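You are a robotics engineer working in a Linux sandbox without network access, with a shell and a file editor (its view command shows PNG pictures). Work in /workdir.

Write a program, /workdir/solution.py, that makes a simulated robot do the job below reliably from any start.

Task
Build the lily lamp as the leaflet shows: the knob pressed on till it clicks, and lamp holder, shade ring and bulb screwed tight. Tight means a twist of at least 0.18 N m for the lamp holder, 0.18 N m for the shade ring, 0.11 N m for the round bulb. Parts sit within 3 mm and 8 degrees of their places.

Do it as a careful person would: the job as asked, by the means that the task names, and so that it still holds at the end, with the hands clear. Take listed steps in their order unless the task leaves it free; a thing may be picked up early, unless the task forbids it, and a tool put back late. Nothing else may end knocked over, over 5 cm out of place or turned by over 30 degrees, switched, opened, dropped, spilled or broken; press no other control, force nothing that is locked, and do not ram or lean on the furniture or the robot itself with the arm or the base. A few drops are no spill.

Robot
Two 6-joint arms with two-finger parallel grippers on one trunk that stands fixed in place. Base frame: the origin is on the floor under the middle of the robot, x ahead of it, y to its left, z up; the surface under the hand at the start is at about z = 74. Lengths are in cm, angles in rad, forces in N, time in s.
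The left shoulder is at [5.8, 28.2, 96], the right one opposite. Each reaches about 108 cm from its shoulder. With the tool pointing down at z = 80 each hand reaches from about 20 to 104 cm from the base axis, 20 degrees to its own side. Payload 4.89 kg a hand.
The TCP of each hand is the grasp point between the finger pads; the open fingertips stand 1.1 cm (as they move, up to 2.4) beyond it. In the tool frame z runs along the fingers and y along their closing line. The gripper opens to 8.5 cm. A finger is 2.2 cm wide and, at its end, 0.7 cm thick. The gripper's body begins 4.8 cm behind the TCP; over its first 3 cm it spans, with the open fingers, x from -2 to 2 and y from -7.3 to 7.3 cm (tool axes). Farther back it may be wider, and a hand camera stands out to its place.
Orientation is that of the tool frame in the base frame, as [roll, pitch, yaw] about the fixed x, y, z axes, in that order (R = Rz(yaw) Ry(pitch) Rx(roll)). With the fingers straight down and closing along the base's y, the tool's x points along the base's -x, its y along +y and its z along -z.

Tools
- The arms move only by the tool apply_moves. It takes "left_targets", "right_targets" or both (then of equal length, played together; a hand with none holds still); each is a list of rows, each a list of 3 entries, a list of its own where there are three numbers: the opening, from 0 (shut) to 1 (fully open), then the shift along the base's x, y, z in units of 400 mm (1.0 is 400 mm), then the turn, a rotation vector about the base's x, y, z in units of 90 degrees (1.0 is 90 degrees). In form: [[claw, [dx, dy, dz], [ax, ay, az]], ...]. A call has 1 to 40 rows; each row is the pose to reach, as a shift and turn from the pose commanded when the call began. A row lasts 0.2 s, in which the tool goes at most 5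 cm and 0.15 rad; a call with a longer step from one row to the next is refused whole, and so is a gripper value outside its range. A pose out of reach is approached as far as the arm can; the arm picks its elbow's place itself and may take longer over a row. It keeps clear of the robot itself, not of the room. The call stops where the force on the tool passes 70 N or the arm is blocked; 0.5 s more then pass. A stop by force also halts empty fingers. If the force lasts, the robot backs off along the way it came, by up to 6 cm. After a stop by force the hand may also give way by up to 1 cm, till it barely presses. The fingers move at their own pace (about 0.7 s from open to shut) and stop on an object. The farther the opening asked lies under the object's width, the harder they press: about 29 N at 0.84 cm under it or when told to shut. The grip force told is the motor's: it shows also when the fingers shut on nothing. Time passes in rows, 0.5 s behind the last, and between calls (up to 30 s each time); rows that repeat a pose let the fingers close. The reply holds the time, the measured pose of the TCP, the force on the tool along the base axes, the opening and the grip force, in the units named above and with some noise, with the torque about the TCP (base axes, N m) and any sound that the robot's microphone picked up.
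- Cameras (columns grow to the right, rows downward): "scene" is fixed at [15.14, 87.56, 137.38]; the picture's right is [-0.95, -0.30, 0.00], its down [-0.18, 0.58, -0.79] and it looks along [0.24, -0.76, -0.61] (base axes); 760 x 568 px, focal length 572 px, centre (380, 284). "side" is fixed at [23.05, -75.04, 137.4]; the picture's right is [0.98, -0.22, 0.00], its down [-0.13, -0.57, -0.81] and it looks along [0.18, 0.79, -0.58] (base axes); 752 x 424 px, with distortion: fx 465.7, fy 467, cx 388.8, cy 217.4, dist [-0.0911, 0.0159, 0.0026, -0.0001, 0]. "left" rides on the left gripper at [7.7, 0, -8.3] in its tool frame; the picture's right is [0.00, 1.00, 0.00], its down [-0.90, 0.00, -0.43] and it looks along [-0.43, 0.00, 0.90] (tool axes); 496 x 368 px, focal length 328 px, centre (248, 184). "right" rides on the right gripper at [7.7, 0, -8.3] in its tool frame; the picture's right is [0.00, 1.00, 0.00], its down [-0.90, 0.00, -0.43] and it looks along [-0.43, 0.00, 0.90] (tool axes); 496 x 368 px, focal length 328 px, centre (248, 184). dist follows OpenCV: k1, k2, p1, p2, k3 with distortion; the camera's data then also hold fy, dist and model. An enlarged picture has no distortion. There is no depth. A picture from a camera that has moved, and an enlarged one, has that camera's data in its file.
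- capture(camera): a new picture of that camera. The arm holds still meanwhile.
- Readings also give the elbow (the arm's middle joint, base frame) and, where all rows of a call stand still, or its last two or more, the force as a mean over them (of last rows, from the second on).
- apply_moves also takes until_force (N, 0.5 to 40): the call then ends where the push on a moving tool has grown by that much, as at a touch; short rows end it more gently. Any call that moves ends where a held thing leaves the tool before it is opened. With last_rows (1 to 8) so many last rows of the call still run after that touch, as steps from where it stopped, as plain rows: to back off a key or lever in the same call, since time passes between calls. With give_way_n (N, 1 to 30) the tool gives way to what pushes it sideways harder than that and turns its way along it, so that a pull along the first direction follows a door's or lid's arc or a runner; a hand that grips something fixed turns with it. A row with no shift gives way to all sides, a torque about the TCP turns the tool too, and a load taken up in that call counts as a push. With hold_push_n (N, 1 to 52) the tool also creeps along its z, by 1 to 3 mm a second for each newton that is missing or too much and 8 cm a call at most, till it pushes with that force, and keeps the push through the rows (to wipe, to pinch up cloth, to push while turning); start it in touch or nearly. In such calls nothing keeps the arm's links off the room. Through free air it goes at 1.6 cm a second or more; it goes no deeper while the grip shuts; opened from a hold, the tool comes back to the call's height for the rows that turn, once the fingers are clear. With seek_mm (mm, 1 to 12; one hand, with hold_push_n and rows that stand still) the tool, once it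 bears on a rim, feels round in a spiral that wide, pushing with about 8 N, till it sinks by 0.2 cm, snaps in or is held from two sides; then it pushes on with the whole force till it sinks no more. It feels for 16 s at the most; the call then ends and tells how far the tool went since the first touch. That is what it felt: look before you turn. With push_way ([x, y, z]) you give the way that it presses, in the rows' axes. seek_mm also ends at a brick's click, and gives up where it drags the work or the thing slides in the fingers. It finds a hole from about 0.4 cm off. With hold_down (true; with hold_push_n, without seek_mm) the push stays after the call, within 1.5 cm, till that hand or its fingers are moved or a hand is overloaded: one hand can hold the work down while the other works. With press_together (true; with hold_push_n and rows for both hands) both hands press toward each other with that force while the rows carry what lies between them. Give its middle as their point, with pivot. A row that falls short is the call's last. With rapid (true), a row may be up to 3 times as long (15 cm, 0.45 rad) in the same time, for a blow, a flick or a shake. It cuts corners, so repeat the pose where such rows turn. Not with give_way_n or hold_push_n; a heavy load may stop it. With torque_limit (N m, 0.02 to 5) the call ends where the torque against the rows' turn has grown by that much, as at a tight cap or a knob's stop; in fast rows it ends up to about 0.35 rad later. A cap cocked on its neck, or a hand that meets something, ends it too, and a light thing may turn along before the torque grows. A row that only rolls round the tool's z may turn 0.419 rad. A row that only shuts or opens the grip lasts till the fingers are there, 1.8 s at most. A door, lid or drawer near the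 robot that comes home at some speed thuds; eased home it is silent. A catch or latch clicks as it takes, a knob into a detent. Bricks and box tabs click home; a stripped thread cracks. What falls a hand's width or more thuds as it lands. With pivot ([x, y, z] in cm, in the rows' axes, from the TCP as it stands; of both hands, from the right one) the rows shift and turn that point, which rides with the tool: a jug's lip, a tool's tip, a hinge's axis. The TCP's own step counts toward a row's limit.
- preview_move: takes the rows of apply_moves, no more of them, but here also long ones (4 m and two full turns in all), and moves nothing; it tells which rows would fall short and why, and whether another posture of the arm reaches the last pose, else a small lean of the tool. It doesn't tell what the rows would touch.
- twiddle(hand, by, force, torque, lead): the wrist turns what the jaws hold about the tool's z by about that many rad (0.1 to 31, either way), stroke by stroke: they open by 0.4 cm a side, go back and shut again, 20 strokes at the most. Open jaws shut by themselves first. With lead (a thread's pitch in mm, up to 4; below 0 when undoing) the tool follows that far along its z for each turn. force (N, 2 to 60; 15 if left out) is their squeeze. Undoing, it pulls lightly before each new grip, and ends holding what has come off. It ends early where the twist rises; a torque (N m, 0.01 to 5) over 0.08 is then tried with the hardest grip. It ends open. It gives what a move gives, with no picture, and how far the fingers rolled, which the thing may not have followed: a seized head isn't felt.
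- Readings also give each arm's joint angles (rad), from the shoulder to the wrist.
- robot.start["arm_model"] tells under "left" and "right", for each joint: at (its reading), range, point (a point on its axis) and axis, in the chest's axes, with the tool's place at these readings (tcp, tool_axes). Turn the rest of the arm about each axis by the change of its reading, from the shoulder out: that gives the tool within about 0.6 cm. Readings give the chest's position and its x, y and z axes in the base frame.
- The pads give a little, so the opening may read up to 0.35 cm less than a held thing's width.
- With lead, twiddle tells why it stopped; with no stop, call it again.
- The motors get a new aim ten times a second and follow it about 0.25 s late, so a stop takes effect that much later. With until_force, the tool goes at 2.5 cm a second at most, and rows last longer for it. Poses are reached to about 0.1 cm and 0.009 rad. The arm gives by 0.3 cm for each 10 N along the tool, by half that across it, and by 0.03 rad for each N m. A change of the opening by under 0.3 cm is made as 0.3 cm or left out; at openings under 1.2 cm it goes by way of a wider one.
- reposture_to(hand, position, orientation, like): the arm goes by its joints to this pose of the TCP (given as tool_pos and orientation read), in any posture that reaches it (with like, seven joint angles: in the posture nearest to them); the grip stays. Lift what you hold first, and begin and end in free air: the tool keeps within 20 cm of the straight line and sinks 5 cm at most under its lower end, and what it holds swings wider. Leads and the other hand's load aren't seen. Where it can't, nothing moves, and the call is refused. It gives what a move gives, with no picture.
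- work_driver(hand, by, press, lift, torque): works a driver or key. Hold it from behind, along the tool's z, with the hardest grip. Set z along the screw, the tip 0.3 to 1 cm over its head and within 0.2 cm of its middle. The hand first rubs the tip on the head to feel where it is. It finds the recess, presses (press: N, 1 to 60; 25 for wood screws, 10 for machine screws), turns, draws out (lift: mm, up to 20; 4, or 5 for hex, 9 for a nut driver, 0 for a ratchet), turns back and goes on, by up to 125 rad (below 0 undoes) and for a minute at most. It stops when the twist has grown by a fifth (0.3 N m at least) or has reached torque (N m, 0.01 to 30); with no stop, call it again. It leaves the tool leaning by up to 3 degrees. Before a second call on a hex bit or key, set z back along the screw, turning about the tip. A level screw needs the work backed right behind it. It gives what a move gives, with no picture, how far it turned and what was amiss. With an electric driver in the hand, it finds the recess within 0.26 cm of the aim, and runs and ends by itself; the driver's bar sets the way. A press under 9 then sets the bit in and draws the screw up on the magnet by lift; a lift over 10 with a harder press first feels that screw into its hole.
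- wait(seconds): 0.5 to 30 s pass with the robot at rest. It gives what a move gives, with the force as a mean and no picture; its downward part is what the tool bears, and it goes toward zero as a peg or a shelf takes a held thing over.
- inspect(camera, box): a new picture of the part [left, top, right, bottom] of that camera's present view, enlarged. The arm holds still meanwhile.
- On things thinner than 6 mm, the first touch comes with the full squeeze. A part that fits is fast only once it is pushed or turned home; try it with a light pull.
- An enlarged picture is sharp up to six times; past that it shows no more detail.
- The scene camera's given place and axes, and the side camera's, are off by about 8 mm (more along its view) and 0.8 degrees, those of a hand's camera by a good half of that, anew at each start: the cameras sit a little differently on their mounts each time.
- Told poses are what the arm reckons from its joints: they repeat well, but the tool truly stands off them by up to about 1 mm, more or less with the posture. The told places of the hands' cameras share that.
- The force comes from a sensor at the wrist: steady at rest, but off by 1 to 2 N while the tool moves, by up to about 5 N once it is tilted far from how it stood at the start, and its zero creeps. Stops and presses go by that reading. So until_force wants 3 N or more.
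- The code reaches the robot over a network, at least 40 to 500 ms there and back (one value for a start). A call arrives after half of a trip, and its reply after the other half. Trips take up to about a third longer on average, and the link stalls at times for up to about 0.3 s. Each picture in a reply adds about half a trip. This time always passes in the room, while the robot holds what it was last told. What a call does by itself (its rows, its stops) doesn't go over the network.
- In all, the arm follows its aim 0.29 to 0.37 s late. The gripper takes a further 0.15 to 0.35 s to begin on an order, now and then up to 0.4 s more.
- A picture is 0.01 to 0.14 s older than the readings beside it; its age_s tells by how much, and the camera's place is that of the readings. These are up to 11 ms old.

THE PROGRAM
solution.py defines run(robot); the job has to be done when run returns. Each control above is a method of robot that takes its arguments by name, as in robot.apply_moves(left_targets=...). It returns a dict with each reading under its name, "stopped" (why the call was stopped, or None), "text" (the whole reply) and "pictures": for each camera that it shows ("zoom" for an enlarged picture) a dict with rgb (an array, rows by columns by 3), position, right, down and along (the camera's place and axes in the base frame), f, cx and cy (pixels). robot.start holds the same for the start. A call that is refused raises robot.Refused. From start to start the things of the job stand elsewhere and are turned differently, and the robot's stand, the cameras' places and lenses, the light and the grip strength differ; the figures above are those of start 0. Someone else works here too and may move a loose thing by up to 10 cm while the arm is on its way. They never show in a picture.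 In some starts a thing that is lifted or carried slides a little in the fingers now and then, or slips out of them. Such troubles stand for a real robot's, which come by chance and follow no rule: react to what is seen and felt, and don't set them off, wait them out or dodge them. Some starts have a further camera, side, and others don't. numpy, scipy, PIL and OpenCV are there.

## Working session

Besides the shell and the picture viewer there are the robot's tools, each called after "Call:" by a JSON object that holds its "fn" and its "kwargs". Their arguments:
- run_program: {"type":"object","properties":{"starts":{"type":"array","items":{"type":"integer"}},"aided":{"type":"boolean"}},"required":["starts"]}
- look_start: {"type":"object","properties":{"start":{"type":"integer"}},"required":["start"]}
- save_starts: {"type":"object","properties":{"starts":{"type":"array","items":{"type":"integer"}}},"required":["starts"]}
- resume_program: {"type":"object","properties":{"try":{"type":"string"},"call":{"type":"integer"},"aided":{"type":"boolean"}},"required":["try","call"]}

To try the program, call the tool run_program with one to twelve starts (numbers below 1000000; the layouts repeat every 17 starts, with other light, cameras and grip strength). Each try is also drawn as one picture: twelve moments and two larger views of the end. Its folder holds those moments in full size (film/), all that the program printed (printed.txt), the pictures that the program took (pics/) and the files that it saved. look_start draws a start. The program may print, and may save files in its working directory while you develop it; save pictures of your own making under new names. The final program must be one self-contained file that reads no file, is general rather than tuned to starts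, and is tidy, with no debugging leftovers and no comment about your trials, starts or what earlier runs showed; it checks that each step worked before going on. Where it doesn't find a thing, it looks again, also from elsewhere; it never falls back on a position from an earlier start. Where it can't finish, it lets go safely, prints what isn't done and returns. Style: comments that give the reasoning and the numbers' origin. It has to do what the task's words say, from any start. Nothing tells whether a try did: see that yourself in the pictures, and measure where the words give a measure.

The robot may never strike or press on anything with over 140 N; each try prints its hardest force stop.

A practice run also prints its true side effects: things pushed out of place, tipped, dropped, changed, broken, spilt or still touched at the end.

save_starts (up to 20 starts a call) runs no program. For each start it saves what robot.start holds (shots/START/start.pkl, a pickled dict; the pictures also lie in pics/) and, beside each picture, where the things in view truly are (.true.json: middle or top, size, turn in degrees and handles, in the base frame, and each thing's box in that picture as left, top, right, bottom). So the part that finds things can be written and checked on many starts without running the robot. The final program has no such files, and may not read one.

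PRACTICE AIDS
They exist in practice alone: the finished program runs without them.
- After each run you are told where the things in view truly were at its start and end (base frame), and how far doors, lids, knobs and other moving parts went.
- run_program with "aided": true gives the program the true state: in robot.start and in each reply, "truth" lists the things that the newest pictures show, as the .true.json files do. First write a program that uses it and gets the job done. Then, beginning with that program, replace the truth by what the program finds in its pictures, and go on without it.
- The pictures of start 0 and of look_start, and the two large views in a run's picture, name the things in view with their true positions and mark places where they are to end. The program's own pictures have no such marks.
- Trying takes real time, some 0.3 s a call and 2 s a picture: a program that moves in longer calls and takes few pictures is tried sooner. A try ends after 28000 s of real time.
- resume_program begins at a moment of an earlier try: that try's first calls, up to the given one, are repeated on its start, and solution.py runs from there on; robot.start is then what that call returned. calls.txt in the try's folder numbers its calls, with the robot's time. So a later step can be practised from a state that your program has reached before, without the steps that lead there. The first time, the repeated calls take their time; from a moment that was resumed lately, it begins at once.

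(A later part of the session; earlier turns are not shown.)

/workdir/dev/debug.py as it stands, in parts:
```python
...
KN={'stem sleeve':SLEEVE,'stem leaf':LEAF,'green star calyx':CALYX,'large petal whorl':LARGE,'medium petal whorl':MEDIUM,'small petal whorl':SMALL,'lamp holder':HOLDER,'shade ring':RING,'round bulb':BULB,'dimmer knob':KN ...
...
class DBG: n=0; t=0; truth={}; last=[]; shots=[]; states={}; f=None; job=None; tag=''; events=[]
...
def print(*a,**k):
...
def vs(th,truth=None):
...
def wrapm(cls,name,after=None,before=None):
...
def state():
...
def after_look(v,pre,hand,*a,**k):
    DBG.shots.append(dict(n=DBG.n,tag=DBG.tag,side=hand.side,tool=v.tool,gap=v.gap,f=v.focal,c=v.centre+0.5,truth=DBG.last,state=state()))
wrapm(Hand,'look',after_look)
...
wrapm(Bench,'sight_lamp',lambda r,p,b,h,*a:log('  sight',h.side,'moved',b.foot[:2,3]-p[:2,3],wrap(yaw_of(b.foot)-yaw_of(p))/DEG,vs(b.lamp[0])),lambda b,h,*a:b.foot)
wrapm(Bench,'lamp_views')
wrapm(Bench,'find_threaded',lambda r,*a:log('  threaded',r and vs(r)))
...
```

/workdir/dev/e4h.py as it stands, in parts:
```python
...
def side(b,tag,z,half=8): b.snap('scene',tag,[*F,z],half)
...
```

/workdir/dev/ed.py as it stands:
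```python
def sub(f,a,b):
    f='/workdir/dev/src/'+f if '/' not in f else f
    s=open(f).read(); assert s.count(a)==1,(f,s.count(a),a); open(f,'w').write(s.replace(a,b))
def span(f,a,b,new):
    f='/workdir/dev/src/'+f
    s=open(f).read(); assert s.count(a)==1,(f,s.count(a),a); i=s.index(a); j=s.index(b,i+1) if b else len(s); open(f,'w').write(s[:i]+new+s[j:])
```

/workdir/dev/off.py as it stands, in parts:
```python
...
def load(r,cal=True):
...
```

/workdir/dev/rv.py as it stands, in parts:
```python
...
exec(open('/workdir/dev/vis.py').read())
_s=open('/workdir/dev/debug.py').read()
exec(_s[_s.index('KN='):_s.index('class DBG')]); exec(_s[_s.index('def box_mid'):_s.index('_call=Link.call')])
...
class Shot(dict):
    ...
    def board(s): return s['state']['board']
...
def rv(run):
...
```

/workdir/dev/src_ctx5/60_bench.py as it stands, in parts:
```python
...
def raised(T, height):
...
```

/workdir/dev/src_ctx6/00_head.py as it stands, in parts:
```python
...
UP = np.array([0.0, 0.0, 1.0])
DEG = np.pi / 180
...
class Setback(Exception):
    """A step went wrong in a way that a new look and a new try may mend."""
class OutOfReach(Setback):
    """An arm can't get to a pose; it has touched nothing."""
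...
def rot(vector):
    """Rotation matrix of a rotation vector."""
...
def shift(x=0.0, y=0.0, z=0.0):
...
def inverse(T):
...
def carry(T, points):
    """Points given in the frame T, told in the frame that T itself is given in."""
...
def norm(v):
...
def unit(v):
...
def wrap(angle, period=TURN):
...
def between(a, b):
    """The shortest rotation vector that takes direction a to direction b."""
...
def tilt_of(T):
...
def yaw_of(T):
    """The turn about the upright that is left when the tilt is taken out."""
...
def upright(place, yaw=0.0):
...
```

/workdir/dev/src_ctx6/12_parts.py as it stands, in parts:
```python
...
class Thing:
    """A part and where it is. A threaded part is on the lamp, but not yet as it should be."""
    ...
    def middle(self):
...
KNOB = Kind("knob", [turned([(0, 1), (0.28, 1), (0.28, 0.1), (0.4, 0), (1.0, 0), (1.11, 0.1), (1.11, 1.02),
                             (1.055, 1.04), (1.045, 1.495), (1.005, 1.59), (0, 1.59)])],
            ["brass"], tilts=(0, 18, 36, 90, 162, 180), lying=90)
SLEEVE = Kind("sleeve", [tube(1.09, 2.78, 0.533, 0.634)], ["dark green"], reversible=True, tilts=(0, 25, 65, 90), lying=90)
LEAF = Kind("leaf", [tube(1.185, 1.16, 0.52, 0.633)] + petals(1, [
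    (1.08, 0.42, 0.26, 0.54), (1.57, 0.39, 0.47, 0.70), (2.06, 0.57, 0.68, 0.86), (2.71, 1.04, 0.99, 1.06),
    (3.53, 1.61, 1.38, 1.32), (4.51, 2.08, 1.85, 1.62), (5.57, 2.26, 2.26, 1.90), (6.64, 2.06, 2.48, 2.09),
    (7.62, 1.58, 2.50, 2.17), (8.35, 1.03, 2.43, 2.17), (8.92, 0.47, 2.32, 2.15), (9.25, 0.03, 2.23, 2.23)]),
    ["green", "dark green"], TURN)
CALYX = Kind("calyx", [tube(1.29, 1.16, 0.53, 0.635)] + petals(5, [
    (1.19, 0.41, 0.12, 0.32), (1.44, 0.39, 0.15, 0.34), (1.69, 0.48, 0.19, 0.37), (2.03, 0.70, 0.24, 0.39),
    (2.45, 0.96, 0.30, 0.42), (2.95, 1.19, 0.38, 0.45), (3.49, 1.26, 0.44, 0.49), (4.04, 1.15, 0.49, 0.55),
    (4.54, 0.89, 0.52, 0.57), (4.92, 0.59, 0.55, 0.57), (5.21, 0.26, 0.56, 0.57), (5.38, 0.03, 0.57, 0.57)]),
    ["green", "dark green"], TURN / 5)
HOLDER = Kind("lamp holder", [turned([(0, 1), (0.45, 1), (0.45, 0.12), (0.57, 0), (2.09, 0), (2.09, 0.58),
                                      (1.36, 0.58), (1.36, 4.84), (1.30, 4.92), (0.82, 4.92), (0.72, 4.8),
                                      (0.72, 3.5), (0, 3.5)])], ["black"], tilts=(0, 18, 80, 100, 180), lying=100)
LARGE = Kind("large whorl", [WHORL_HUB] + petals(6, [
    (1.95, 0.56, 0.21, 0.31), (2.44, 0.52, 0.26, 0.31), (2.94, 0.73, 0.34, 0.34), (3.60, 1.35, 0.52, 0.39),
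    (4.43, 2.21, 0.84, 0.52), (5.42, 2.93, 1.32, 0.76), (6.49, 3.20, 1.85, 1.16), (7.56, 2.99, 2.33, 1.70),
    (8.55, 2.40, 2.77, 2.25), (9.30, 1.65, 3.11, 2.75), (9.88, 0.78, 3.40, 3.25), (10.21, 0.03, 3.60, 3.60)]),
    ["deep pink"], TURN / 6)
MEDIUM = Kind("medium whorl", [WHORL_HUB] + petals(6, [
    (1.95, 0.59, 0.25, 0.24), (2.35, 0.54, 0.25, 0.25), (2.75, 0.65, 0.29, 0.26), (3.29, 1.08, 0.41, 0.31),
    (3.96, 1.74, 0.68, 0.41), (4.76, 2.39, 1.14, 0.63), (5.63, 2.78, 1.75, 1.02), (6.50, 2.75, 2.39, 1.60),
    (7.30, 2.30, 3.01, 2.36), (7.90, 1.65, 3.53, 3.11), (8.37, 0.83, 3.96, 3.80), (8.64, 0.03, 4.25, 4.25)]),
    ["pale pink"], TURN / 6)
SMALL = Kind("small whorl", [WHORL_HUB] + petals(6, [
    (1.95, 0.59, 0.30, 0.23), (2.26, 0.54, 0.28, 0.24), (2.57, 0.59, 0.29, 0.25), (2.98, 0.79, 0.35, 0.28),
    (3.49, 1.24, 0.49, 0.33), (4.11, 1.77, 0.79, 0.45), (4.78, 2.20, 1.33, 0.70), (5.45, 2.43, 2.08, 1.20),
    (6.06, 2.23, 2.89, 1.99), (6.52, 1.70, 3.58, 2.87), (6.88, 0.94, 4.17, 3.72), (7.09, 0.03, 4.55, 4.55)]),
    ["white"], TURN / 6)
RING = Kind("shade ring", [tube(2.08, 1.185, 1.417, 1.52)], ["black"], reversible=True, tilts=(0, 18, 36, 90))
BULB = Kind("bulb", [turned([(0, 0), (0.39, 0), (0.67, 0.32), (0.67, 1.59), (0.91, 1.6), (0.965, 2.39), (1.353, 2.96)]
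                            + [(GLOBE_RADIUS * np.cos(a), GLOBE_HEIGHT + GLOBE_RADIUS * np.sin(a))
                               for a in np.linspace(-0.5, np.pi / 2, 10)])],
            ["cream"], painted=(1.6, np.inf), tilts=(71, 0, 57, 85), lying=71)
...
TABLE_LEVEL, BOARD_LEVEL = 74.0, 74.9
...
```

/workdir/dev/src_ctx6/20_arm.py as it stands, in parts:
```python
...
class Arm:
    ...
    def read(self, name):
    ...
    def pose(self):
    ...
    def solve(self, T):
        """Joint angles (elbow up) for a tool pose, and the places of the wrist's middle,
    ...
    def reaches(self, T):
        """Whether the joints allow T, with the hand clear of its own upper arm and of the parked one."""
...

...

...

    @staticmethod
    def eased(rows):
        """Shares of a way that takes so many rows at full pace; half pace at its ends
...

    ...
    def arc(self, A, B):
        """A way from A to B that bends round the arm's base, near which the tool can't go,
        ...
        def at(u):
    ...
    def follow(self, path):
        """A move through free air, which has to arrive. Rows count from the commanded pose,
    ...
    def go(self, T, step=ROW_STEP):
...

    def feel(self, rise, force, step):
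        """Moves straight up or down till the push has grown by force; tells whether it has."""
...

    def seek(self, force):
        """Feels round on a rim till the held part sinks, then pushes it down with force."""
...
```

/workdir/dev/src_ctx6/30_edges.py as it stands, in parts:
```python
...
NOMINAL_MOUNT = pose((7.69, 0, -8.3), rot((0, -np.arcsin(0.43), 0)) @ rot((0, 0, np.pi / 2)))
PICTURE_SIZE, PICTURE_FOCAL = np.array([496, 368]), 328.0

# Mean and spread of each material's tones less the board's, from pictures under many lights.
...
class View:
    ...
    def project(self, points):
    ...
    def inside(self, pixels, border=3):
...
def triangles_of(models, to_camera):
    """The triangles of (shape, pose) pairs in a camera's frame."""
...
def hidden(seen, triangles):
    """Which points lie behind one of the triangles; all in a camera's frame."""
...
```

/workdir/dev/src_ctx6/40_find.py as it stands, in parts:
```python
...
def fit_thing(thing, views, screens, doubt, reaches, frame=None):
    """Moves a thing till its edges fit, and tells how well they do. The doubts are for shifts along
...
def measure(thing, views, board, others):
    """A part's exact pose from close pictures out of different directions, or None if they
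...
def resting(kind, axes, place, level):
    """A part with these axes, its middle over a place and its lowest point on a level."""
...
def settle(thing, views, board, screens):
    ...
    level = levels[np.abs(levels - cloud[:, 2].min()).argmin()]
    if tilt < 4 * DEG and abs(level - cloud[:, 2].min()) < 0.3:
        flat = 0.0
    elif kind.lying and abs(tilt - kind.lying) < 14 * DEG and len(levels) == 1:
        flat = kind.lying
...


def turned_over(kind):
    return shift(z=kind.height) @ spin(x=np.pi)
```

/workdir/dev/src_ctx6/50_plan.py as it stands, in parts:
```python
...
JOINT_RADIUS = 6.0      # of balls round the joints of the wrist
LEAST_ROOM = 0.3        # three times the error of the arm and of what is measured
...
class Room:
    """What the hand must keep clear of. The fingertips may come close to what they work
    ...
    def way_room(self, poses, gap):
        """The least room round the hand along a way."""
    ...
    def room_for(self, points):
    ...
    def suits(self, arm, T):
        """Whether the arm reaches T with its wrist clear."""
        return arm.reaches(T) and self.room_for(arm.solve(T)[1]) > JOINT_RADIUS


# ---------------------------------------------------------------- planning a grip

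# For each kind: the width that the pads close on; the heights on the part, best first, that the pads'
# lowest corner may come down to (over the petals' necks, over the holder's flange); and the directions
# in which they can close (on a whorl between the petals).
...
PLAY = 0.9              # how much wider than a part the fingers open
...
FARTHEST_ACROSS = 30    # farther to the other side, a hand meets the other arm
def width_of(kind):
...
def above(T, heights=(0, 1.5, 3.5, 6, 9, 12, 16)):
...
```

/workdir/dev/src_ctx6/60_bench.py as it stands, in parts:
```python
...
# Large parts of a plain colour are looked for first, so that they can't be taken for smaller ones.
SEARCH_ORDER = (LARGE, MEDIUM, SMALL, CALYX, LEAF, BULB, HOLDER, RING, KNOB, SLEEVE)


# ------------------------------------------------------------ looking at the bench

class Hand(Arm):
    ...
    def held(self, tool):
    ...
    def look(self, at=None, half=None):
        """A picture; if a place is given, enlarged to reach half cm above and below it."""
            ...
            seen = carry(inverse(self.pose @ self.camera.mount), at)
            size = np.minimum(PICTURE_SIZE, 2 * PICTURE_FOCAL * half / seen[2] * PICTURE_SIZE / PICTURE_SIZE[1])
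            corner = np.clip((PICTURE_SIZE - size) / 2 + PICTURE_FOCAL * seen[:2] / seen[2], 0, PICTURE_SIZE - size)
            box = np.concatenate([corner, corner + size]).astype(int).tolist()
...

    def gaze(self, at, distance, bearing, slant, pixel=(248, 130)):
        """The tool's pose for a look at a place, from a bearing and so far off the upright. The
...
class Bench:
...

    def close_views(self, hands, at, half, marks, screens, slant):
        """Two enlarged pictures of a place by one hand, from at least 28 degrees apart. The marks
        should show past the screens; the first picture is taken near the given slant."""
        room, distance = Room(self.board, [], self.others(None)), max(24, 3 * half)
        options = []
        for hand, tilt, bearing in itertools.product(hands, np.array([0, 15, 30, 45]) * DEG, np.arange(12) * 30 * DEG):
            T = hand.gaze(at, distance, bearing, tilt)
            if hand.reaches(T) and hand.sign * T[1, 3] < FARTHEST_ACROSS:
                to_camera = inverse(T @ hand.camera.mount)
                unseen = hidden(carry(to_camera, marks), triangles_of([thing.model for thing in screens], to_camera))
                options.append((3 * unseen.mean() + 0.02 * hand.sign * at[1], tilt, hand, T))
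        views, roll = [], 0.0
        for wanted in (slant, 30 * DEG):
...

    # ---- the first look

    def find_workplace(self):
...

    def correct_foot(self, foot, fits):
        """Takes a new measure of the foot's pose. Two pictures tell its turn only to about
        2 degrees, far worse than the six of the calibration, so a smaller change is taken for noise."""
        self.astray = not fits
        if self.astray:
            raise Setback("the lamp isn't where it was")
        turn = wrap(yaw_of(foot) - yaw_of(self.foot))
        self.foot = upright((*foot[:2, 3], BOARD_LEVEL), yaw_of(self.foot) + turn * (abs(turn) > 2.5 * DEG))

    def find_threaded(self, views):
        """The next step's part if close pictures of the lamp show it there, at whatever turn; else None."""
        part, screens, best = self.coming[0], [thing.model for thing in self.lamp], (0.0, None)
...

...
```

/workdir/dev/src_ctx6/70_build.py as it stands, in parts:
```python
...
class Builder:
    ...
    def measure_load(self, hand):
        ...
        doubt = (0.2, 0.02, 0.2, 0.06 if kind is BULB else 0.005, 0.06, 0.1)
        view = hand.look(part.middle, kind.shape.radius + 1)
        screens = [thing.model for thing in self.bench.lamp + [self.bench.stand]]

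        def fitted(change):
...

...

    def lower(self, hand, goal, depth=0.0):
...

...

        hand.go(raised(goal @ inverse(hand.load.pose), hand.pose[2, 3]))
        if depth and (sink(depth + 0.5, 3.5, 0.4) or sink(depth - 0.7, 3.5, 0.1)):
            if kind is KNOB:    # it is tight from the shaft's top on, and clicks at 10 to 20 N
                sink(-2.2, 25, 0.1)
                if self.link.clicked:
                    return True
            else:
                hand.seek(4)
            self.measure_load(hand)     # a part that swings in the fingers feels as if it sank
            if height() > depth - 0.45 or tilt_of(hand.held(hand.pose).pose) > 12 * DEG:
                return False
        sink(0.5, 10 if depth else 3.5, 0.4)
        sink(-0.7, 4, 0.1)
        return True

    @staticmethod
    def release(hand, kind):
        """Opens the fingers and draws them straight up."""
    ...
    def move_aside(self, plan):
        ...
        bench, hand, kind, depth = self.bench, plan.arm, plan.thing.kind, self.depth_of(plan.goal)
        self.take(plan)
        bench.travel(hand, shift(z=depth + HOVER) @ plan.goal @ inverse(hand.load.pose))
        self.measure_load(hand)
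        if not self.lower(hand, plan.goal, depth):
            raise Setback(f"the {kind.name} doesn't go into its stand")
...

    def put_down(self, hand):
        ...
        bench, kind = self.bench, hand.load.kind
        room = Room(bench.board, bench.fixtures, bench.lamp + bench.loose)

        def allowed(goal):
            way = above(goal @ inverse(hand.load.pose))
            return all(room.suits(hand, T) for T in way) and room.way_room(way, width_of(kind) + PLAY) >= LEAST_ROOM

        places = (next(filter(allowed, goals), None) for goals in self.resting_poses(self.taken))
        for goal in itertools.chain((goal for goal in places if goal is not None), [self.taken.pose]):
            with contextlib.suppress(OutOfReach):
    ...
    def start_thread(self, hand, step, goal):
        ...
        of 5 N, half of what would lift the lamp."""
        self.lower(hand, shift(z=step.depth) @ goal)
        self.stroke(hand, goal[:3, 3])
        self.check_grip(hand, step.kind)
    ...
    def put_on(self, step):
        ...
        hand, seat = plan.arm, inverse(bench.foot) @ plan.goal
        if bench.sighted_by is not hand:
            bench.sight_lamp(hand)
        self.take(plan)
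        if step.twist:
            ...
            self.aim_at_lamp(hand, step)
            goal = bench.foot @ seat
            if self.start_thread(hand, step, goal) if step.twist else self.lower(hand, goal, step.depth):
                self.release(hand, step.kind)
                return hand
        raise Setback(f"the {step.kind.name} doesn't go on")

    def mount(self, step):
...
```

View /workdir/start0/pics/000_scene.png

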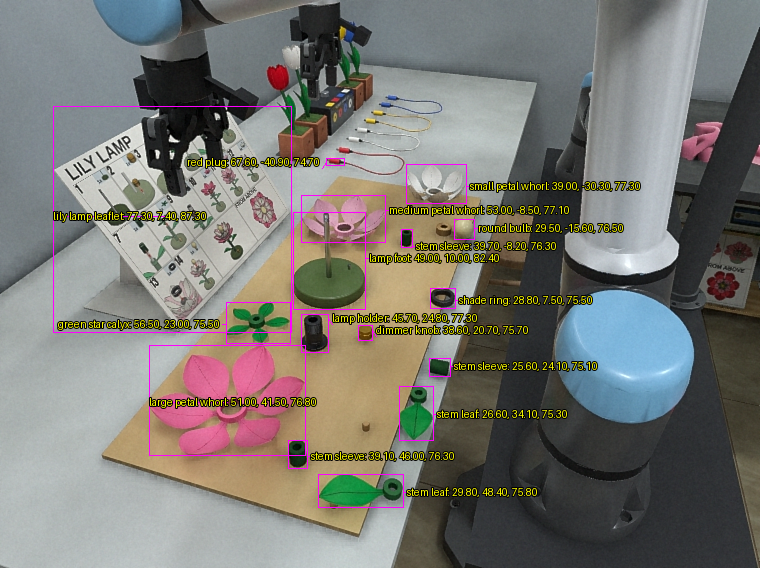

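```bash
cd /workdir && export OMP_NUM_THREADS=1 && cat > /tmp/e.py <<'E'
exec(open('/workdir/dev/ed.py').read())
# --- side view
sub('60_bench.py','''            size = np.minimum(PICTURE_SIZE, 2 * PICTURE_FOCAL * half / seen[2] * PICTURE_SIZE / PICTURE_SIZE[1])
''','''            size = PICTURE_SIZE * np.clip(2 * PICTURE_FOCAL * half / seen[2] / PICTURE_SIZE[1], 1 / SHARPEST_ZOOM, 1)
''')
sub('30_edges.py','''PICTURE_SIZE, PICTURE_FOCAL = np.array([496, 368]), 328.0
''','''PICTURE_SIZE, PICTURE_FOCAL, SHARPEST_ZOOM = np.array([496, 368]), 328.0, 6
''')
sub('60_bench.py','''SEARCH_ORDER = (LARGE, MEDIUM, SMALL, CALYX, LEAF, BULB, HOLDER, RING, KNOB, SLEEVE)
''','''SEARCH_ORDER = (LARGE, MEDIUM, SMALL, CALYX, LEAF, BULB, HOLDER, RING, KNOB, SLEEVE)

# From here, beside its parking place, the right hand's camera can be turned on any place over the board.
LOOKOUT = np.array([46.0, -60.0, 112.0])
''')
sub('60_bench.py','''    # ---- the first look
''','''    def side_view(self, hand, at, half):
        """A picture of what a hand holds, which the other hand takes from its own side."""
        other = next(other for other in self.hands if other is not hand)
        way = LOOKOUT * other.mirror - at
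        T = other.gaze(at, norm(way), np.arctan2(way[1], way[0]), np.arccos(unit(way)[2]))
        other.swing(T)
        view = other.look(at, half)
        other.swing(other.home)
        return view

    # ---- the first look
''')
sub('20_arm.py','''    def feel(self, rise, force, step):''','''    def swing(self, T):
        path = self.arc(self.pose, T)
        if path is None:
            raise OutOfReach(f"the {self.side} arm is too short")
        self.follow(path)

    def feel(self, rise, force, step):''')
sub('70_build.py','''        view = hand.look(part.middle, kind.shape.radius + 1)
''','''        view = hand.look(part.middle, kind.shape.radius + 1)
        self.bench.side_view(hand, part.middle, kind.shape.radius + 1)
''')
# --- foot's turn
span('60_bench.py','    def correct_foot','    def find_threaded','''    def correct_foot(self, foot, fits):
        """Takes a new measure of the foot's pose. Two pictures tell its turn by the knob, and only to about
        2 degrees, far worse than the six of the calibration. So a smaller change is taken for noise."""
        self.astray = not fits
        if self.astray:
            raise Setback("the lamp isn't where it was")
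        turn = wrap(yaw_of(foot) - yaw_of(self.foot))
        told = bool(self.mounted) and abs(turn) > 2.5 * DEG
        self.foot = upright((*foot[:2, 3], BOARD_LEVEL), yaw_of(self.foot) + turn * told)

''')
sub('70_build.py','''        if bench.sighted_by is not hand:
            bench.sight_lamp(hand)
''','''        if step.kind is KNOB:       # only the calibration tells the foot's turn finely enough to hit the shaft
            bench.calibrate_camera(hand)
        elif bench.sighted_by is not hand:
            bench.sight_lamp(hand)
''')
# --- lower
span('70_build.py','        hand.go(raised(goal @ inverse(hand.load.pose), hand.pose[2, 3]))','    @staticmethod\n    def release','''        hand.go(raised(goal @ inverse(hand.load.pose), hand.pose[2, 3]))
        if depth and (sink(depth + 0.5, 3.5, 0.4) or sink(depth - 0.7, 3.5, 0.1)):
            if height() > depth + 0.5:      # that isn't the rim, so nothing may be forced
                return False
            if kind is KNOB:    # it is tight from the shaft's top on, and clicks at 10 to 20 N
                sink(-2.2, 25, 0.1)
                if self.link.clicked:
                    return True
            elif kind is not BULB:          # the ball would roll in the fingers
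                hand.seek(4)
            self.measure_load(hand)     # a part that swings in the fingers feels as if it sank
            if height() > depth - 0.45 or tilt_of(hand.held(hand.pose).pose) > 12 * DEG:
                return False
        sink(0.5, 10 if depth else 3.5, 0.4)
        return sink(-0.7, 4, 0.1)

''')
sub('70_build.py','''        self.lower(hand, shift(z=step.depth) @ goal)
        self.stroke''','''        entry = shift(z=step.depth) @ goal
        # A part that stands on the rim instead would be thrown off by the turning.
        if not self.lower(hand, entry) or hand.held(hand.pose).pose[2, 3] > entry[2, 3] + 0.45:
            return False
        self.stroke''')
# --- settle
sub('40_find.py','''    elif kind.lying and abs(tilt - kind.lying) < 14 * DEG and len(levels) == 1:''','''    elif kind.lying and abs(tilt - kind.lying) < 14 * DEG and len(levels) == 1 and thing.middle[2] < level + kind.flat_height + 0.7:''') if 0 else None
E
python /tmp/e.py && python - <<'E'
exec(open('/workdir/dev/ed.py').read())
sub('/workdir/dev/debug.py',"truth=DBG.last,state=state()))","truth=DBG.last,state=state(),poses={h.side:(h.pose,h.gap) for h in DBG.job.bench.hands}))")
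sub('/workdir/dev/debug.py',"wrapm(Bench,'lamp_views')","wrapm(Bench,'lamp_views'); wrapm(Bench,'side_view')")
E
cat > dev/t42.py <<'E'
exec(open('/workdir/dev/rv.py').read())
np.set_printoptions(precision=2,suppress=True)
# how far off are the heights before settle, for lying parts?
_settle=settle
def settle(th,views,board,screens):
    r=_settle(th,views,board,screens)
    if tilt_of(r.pose)>0.5 and th.kind.lying:
        w=lambda t:fit_thing(t,views,screens,[1e-4]*6,(0.05,))[1]
        print(run[-7:],th.kind.name,'dz %.2f'%(th.middle[2]-r.middle[2]),'worth %.2f %.2f'%(w(th),w(r)),'|',vs(th,TR),'|',vs(r,TR),flush=True)
    return r
for run in sorted(glob.glob('/workdir/runs/025_*')):
    S=rv(run); ns=[n for n in S if S[n]['tag']=='examine']
    for a,b in zip(ns,ns[1:]):
        if b-a>3 or S[a]['side']!=S[b]['side']: continue
        A,B=S[a].view,S[b].view; TR=S[b]['truth']
        for t in TR:
            k=KN.get(t['name'])
            if k and k.lying and 45<t['tilt']<135 and all(norm(v.project(np.array(t['centre']))-[248,184])<45 for v in (A,B)):
                g=Thing(k,pose(np.array(t['centre'])-k.shape.middle))
                measure(g,[A,B],S[b].board,[o for o in S[b].lamp+S[b].fixtures+S[b].loose if 1.5<norm(o.middle-g.middle)<25])
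E
timeout 500 python dev/t42.py
```

```text
start30 bulb dz -0.02 worth 0.73 0.72 | err [-0.01  0.05  0.01] tilt 71/71 | err [-0.    0.04  0.03] tilt 71/71
start30 bulb dz -0.03 worth 0.74 0.73 | err [-0.02  0.   -0.  ] tilt 72/71 | err [-0.02 -0.    0.03] tilt 71/71
start32 bulb dz -0.03 worth 0.73 0.72 | err [ 0.05 -0.03  0.  ] tilt 71/71 | err [ 0.05 -0.04  0.04] tilt 71/71
start32 bulb dz 0.01 worth 0.67 0.67 | err [0.   0.06 0.04] tilt 71/71 | err [0.   0.06 0.03] tilt 71/71
start35 sleeve dz 0.00 worth 0.78 0.78 | err [-0.06 -0.03 -0.01] tilt 89/90 | err [-0.07 -0.02 -0.01] tilt 90/90
start35 bulb dz 0.00 worth 0.71 0.71 | err [-0.03  0.    0.04] tilt 71/71 | err [-0.02  0.    0.03] tilt 71/71
start35 bulb dz 1.16 worth 0.74 0.25 | err [-0.01  0.04 -0.01] tilt 61/61 | err [ 0.1   0.04 -1.17] tilt 71/61
start35 bulb dz 1.15 worth 0.72 0.24 | err [-0.03  0.04 -0.02] tilt 61/61 | err [ 0.08  0.06 -1.16] tilt 71/61
start35 bulb dz 1.13 worth 0.75 0.25 | err [-0.02  0.03 -0.04] tilt 61/61 | err [ 0.08  0.02 -1.17] tilt 71/61
start35 bulb dz 1.13 worth 0.73 0.26 | err [-0.02  0.03 -0.03] tilt 61/61 | err [ 0.09  0.04 -1.17] tilt 71/61
start36 sleeve dz -0.06 worth 0.78 0.75 | err [-0.02  0.02 -0.07] tilt 89/90 | err [ 0.01  0.03 -0.01] tilt 90/90
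start36 bulb dz -0.04 worth 0.75 0.74 | err [ 0.05  0.01 -0.01] tilt 71/71 | err [ 0.05 -0.    0.04] tilt 71/71
start36 sleeve dz -0.04 worth 0.78 0.76 | err [-0.01  0.03 -0.05] tilt 91/90 | err [ 0.01  0.04 -0.01] tilt 90/90
start36 bulb dz -0.03 worth 0.76 0.75 | err [ 0.02 -0.01  0.01] tilt 71/71 | err [ 0.02 -0.01  0.03] tilt 71/71
start36 bulb dz -0.10 worth 0.69 0.65 | err [ 0.03  0.04 -0.06] tilt 72/71 | err [0.03 0.02 0.03] tilt 71/71
start36 bulb dz 0.02 worth 0.74 0.74 | err [-0.   -0.01  0.05] tilt 71/71 | err [-0.   -0.01  0.03] tilt 71/71
start36 bulb dz -0.06 worth 0.74 0.71 | err [ 0.02  0.01 -0.02] tilt 71/71 | err [ 0.02 -0.01  0.03] tilt 71/71
start36 bulb dz 0.05 worth 0.73 0.71 | err [ 0.   -0.02  0.09] tilt 71/71 | err [ 0.   -0.01  0.03] tilt 71/71
start36 bulb dz 0.01 worth 0.75 0.74 | err [-0.01 -0.02  0.05] tilt 71/71 | err [-0.01 -0.02  0.03] tilt 71/71
start37 bulb dz 0.00 worth 0.74 0.74 | err [-0.04 -0.01  0.06] tilt 61/61 | err [-0.04 -0.01  0.06] tilt 61/61
start38 sleeve dz 0.01 worth 0.82 0.81 | err [-0.04 -0.09 -0.  ] tilt 89/90 | err [-0.03 -0.09 -0.01] tilt 90/90
start38 bulb dz -0.06 worth 0.66 0.64 | err [-0.07 -0.05 -0.03] tilt 71/71 | err [-0.07 -0.06  0.03] tilt 71/71
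start38 sleeve dz -0.02 worth 0.82 0.81 | err [-0.06 -0.09 -0.03] tilt 89/90 | err [-0.05 -0.08 -0.01] tilt 90/90
start38 bulb dz 0.00 worth 0.68 0.68 | err [-0.13 -0.04  0.1 ] tilt 71/71 | err [-0.13 -0.04  0.1 ] tilt 71/71
start41 bulb dz -0.07 worth 0.75 0.72 | err [-0.   -0.02 -0.04] tilt 71/71 | err [-0.02 -0.02  0.03] tilt 71/71
start41 bulb dz -0.04 worth 0.77 0.76 | err [ 0.02  0.01 -0.01] tilt 72/71 | err [0.   0.01 0.03] tilt 71/71
start42 bulb dz 0.01 worth 0.78 0.78 | err [-0.03 -0.    0.05] tilt 71/71 | err [-0.03 -0.01  0.03] tilt 71/71
start43 sleeve dz -0.07 worth 0.84 0.80 | err [ 0.06 -0.06 -0.08] tilt 89/90 | err [ 0.04 -0.05 -0.01] tilt 90/90
start43 bulb dz 0.01 worth 0.75 0.75 | err [ 0.04 -0.02  0.04] tilt 72/71 | err [ 0.04 -0.02  0.04] tilt 71/71
start43 bulb dz -0.02 worth 0.74 0.71 | err [0.07 0.01 0.01] tilt 72/71 | err [0.07 0.01 0.03] tilt 71/71
start44 sleeve dz 0.01 worth 0.80 0.78 | err [-0.06  0.07 -0.  ] tilt 89/90 | err [-0.05  0.07 -0.01] tilt 90/90
start44 sleeve dz -0.07 worth 0.79 0.77 | err [-0.02 -0.02 -0.08] tilt 89/90 | err [ 0.   -0.01 -0.01] tilt 90/90
start44 bulb dz 0.05 worth 0.77 0.75 | err [-0.07 -0.02  0.08] tilt 71/71 | err [-0.07 -0.04  0.03] tilt 71/71
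start45 bulb dz -0.04 worth 0.75 0.74 | err [ 0.03 -0.05 -0.01] tilt 71/71 | err [ 0.02 -0.05  0.03] tilt 71/71
start46 sleeve dz -0.03 worth 0.85 0.84 | err [ 0.03 -0.03 -0.04] tilt 90/90 | err [ 0.03 -0.02 -0.01] tilt 90/90
start46 bulb dz -0.03 worth 0.72 0.71 | err [-0.1 -0.1 -0. ] tilt 72/71 | err [-0.11 -0.09  0.03] tilt 71/71
```

```bash
cd /workdir && export OMP_NUM_THREADS=1 && cat > /tmp/e.py <<'E'
exec(open('/workdir/dev/ed.py').read())
span('40_find.py','    if tilt < 4 * DEG and abs(level','def turned_over','''    flat = kind.lying if len(levels) == 1 and abs(tilt - kind.lying) < 14 * DEG else 0.0
    axes = rot(unit(between(UP, thing.pose[:3, 2])) * (flat - tilt)) @ thing.pose[:3, :3]
    settled = resting(kind, axes, thing.middle, level)
    if (not flat and tilt > 4 * DEG) or abs(settled.middle[2] - thing.middle[2]) > 0.35:    # it leans on something
        return thing
    return fit_thing(settled, views, screens, (0.2, 0.2, 1e-4, 1e-5, 1e-5, 0.1), (0.15, 0.08, 0.04))[0]


''')
E
python /tmp/e.py; grep -n "1145.2\|1511.7" -A22 runs/025_start36/log.txt | grep -v "fit \|colour" | cut -c1-200 | head -60; grep -n "PRINT" runs/025_start36/log.txt; cat > /tmp/v.py <<'E'
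exec(open('/workdir/dev/rv.py').read())
S=rv('025_start36'); ns=[n for n in S if S[n]['tag']=='survey' and 593<n<660]
print(ns); ring=[t for s in S.values() for t in s['truth'] if t['name']=='shade ring'][-1]; print(ring)
ims=[]
for n in ns:
    v=S[n].view; p=v.project(np.array(ring['centre']))
    if v.inside(p):
        im=v.rgb.astype(np.uint8).copy(); cv2.circle(im,tuple(int(x) for x in p),30,(0,255,255),1); cv2.putText(im,str(n),(5,20),0,0.7,(255,0,0),2); ims.append(im)
mont(ims,3)
E
python /tmp/v.py
```

```text
432: 452 1145.2   threaded err [ 0.07  0.03 -0.  ] tilt 0/0 yawerr 0.6
433: 452 1145.2 PRINT Step 9: the large whorl doesn't sit right.
434: 452 1145.2 == take_stock
435- 470 1192.2     fit_lamp n 897 worth 0.55
436- 470 1192.2   sight left moved [ 0.03 -0.01] 0.00 err [ 0.01 -0.01  0.  ] tilt 0/0 yawerr 2.5
439- 470 1192.2   threaded err [ 0.   -0.02  0.04] tilt 0/0 yawerr 0.5
440- 470 1192.2 examine shade ring [33.41  3.13 75.48] -> None None None
441- 475 1214.2 examine bulb [34.15 -7.01 76.83] -> [34.13 -6.98 76.53] tilt 71 err [0.03 0.02 0.03] tilt 71/71
442- 479 1223.1 examine medium whorl [ 46.21 -12.35  77.03] -> [ 46.24 -12.38  77.03] tilt 0 err [0.04 0.02 0.  ] tilt 0/0 yawerr -0.1
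443- 483 1233.3 examine small whorl [ 36.08 -34.83  77.16] -> [ 36.12 -34.93  77.18] tilt 0 err [ 0.02 -0.03  0.  ] tilt 0/0 yawerr -0.2
444- 509 1293.7 examine shade ring [33.41  3.29 75.5 ] -> None None None
445- 527 1344.8 examine shade ring [33.36  3.17 75.49] -> None None None
446- 527 1344.8 stock 4 + 8
447- 527 1344.8 == mount 8 large whorl
448- 527 1344.8   take large whorl left [44.    4.98 91.54] lean 0 0 cost 0.80
451- 534 1371.8   took gap 4.07
--
538: 593 1511.7   threaded err [ 0.05  0.06 -0.03] tilt 0/0 yawerr -0.1
539: 593 1511.7   confirm seen err [ 0.05  0.06 -0.03] tilt 0/0 yawerr -0.1 SEAT err [0.01 0.09 0.  ] tilt 0/0 yawerr -0.5
540: 593 1511.7 == mount 11 shade ring
541: 593 1511.7 PRINT Step 12: the shade ring isn't to be seen.
542: 593 1511.7 == take_stock
543- 612 1567.9     fit_lamp n 651 worth 0.54
544- 612 1567.9   sight left moved [ 0.04 -0.07] 0.00 err [0.05 0.02 0.  ] tilt 0/0 yawerr 2.5
547- 612 1567.9   threaded None
548- 612 1567.9 examine shade ring [33.43  3.11 75.48] -> None None None
549- 617 1589.4 examine bulb [34.12 -6.93 77.09] -> [34.1  -7.01 76.53] tilt 71 err [-0.   -0.01  0.03] tilt 71/71
550- 643 1652.1 examine shade ring [33.4   3.16 75.49] -> None None None
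551- 661 1703.3 examine shade ring [33.38  3.17 75.49] -> None None None
552- 661 1703.3 stock 1 + 11
553- 661 1703.3 == mount 11 shade ring
554- 661 1703.3 PRINT Step 12: the shade ring isn't to be seen.
555- 661 1703.3 == take_stock
556- 680 1757.7     fit_lamp n 655 worth 0.55
557- 680 1757.7   sight left moved [-0.02  0.01] 0.00 err [0.03 0.03 0.  ] tilt 0/0 yawerr 2.5
560- 680 1757.7   threaded None
561- 680 1757.7 examine shade ring [33.4   3.14 75.48] -> None None None
562- 685 1778.3 examine bulb [34.12 -6.92 77.09] -> [34.12 -7.01 76.53] tilt 71 err [ 0.02 -0.01  0.03] tilt 71/71
563- 711 1841.3 examine shade ring [33.4   3.08 75.5 ] -> None None None
564- 729 1892.2 examine shade ring [33.41  3.19 75.49] -> None None None
220: 229  616.0 PRINT Step 5: the leaf doesn't sit right.
433: 452 1145.2 PRINT Step 9: the large whorl doesn't sit right.
541: 593 1511.7 PRINT Step 12: the shade ring isn't to be seen.
554: 661 1703.3 PRINT Step 12: the shade ring isn't to be seen.
567: 729 1892.2 PRINT Step 12: the shade ring isn't to be seen.
580: 797 2082.0 PRINT Step 12: the shade ring isn't to be seen.
593: 865 2270.7 PRINT Step 12: the shade ring isn't to be seen.
598: 870 2287.6 PRINT Not done: shade ring, bulb.
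[596, 598, 600, 603, 605, 607, 620, 622, 624, 626, 628, 630, 633, 635, 637, 639, 641, 643, 646, 648, 650, 652, 655, 657, 659]
{'name': 'shade ring', 'centre': [33.4, 3.2, 75.5], 'size': [4.2, 4.2, 1.2], 'yaw': 125.0, 'tilt': 0, 'foot_top_z': [74.9, 76.1]}
```

View /workdir/v/a.png

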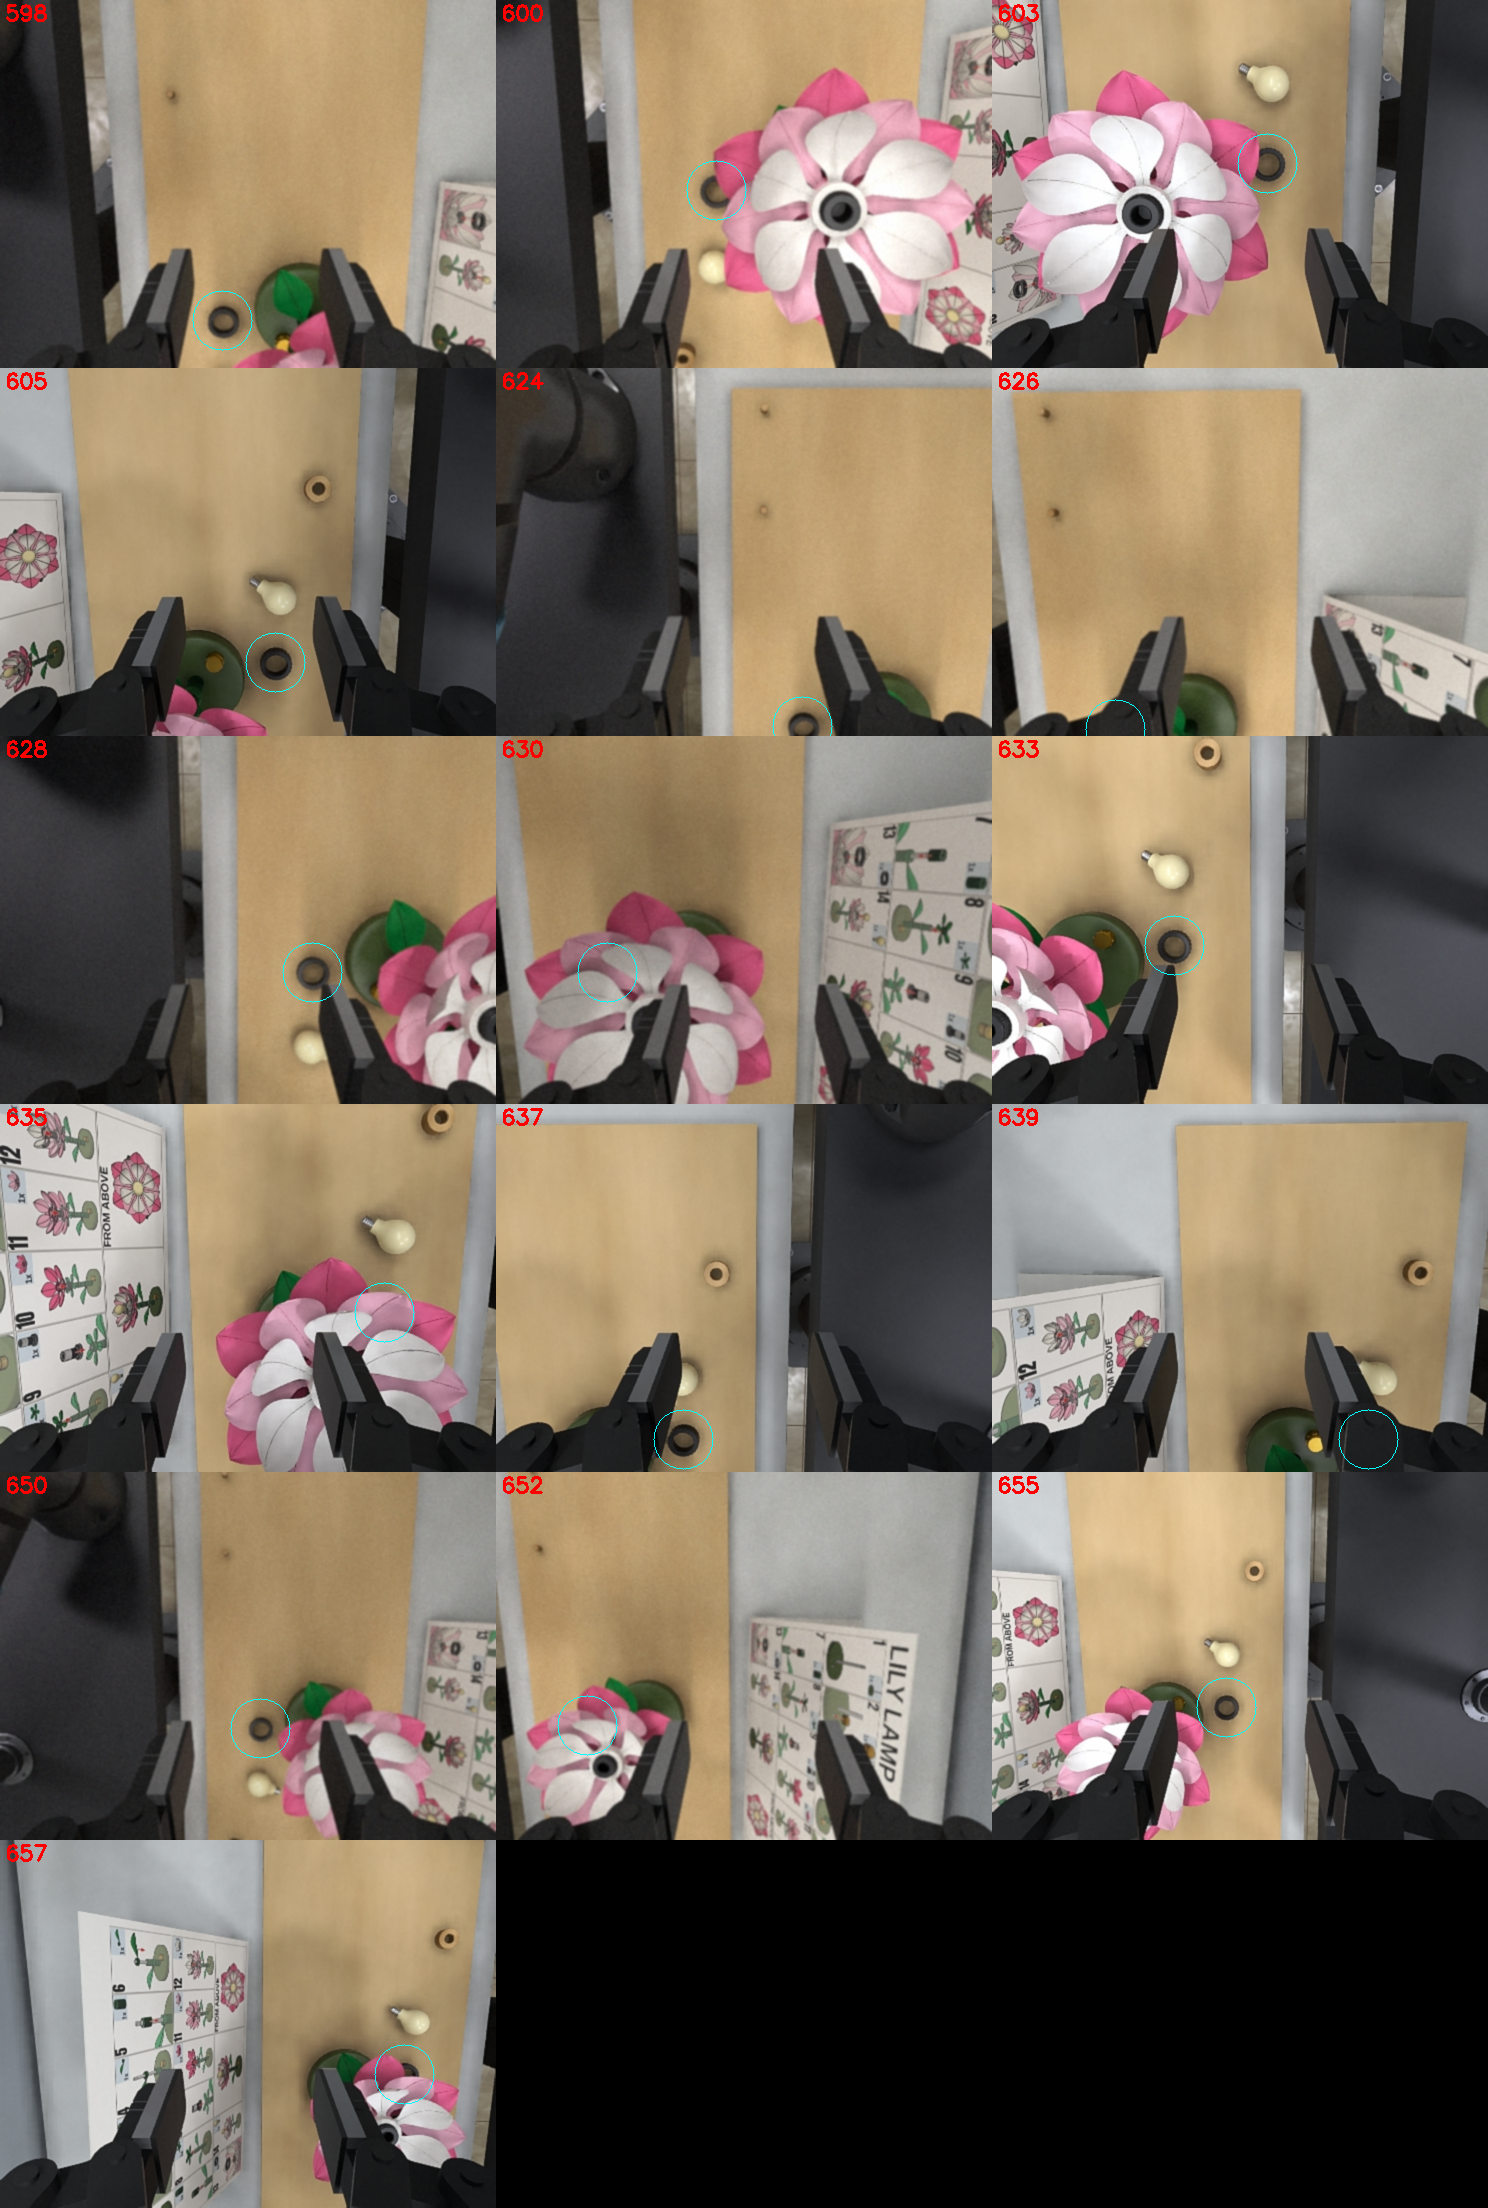

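```bash
cd /workdir && export OMP_NUM_THREADS=1 && cat > /tmp/e.py <<'E'
exec(open('/workdir/dev/ed.py').read())
span('60_bench.py','    def close_views','        views, roll = [], 0.0','''    def close_views(self, hands, at, half, marks, screens, slant):
        """Two enlarged pictures of a place by one hand, from at least 28 degrees apart. The marks should show
        past the screens; the first picture is taken near the given slant. The hand stays back where it must."""
        room, options = Room(self.board, [], self.others(None)), []
        for hand, back, tilt, bearing in itertools.product(hands, (0, 10, 20), np.arange(4) * 15 * DEG, np.arange(12) * 30 * DEG):
            T = hand.gaze(at, max(24, 3 * half) + back, bearing, tilt)
            if hand.reaches(T) and hand.sign * T[1, 3] < FARTHEST_ACROSS:
                to_camera = inverse(T @ hand.camera.mount)
                unseen = hidden(carry(to_camera, marks), triangles_of([thing.model for thing in screens], to_camera))
                options.append((3 * unseen.mean() + 0.06 * back + 0.02 * hand.sign * at[1], tilt, hand, T))
''')
# hand check after a swing
sub('70_build.py','''        room = Room(bench.board, bench.fixtures, bench.lamp + bench.loose)

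        def allowed(goal):
            way = above(goal @ inverse(hand.load.pose))
            return all(room.suits(hand, T) for T in way) and room.way_room(way, width_of(kind) + PLAY) >= LEAST_ROOM

        places = (next(filter(allowed, goals), None) for goals in self.resting_poses(self.taken))
''','''        room = Room(bench.board, bench.fixtures, bench.lamp + bench.loose)
        places = (next((goal for goal in goals if room.allows(hand, goal)), None) for goals in self.resting_poses(self.taken))
''')
sub('50_plan.py','''        return arm.reaches(T) and self.room_for(arm.solve(T)[1]) > JOINT_RADIUS
''','''        return arm.reaches(T) and self.room_for(arm.solve(T)[1]) > JOINT_RADIUS

    def allows(self, hand, goal):
        """Whether a hand, with its load as that sits now, can set this down at a goal and let go."""
        way = above(goal @ inverse(hand.load.pose))
        return all(self.suits(hand, T) for T in way) and self.way_room(way, width_of(hand.load.kind) + PLAY) >= LEAST_ROOM
''')
sub('70_build.py','''            goal = bench.foot @ seat
            if self.start_thread''','''            goal = bench.foot @ seat
            # If the part has swung in the fingers, the hand has to lean in a way that wasn't planned.
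            swung = norm(between(hand.load.pose[:3, 2], planned[:3, 2])) > 8 * DEG
            if swung and not Room(bench.board, bench.lamp + bench.fixtures, bench.loose).allows(hand, shift(z=0.4) @ goal):
                raise Setback(f"the {step.kind.name} has swung too far in the fingers")
            if self.start_thread''')
sub('70_build.py','''        self.take(plan)
        if step.twist:
            seat''','''        self.take(plan)
        planned = hand.load.pose
        if step.twist:
            seat''')
E
python /tmp/e.py; python dev/mk.py
```

```text
(no output)
```

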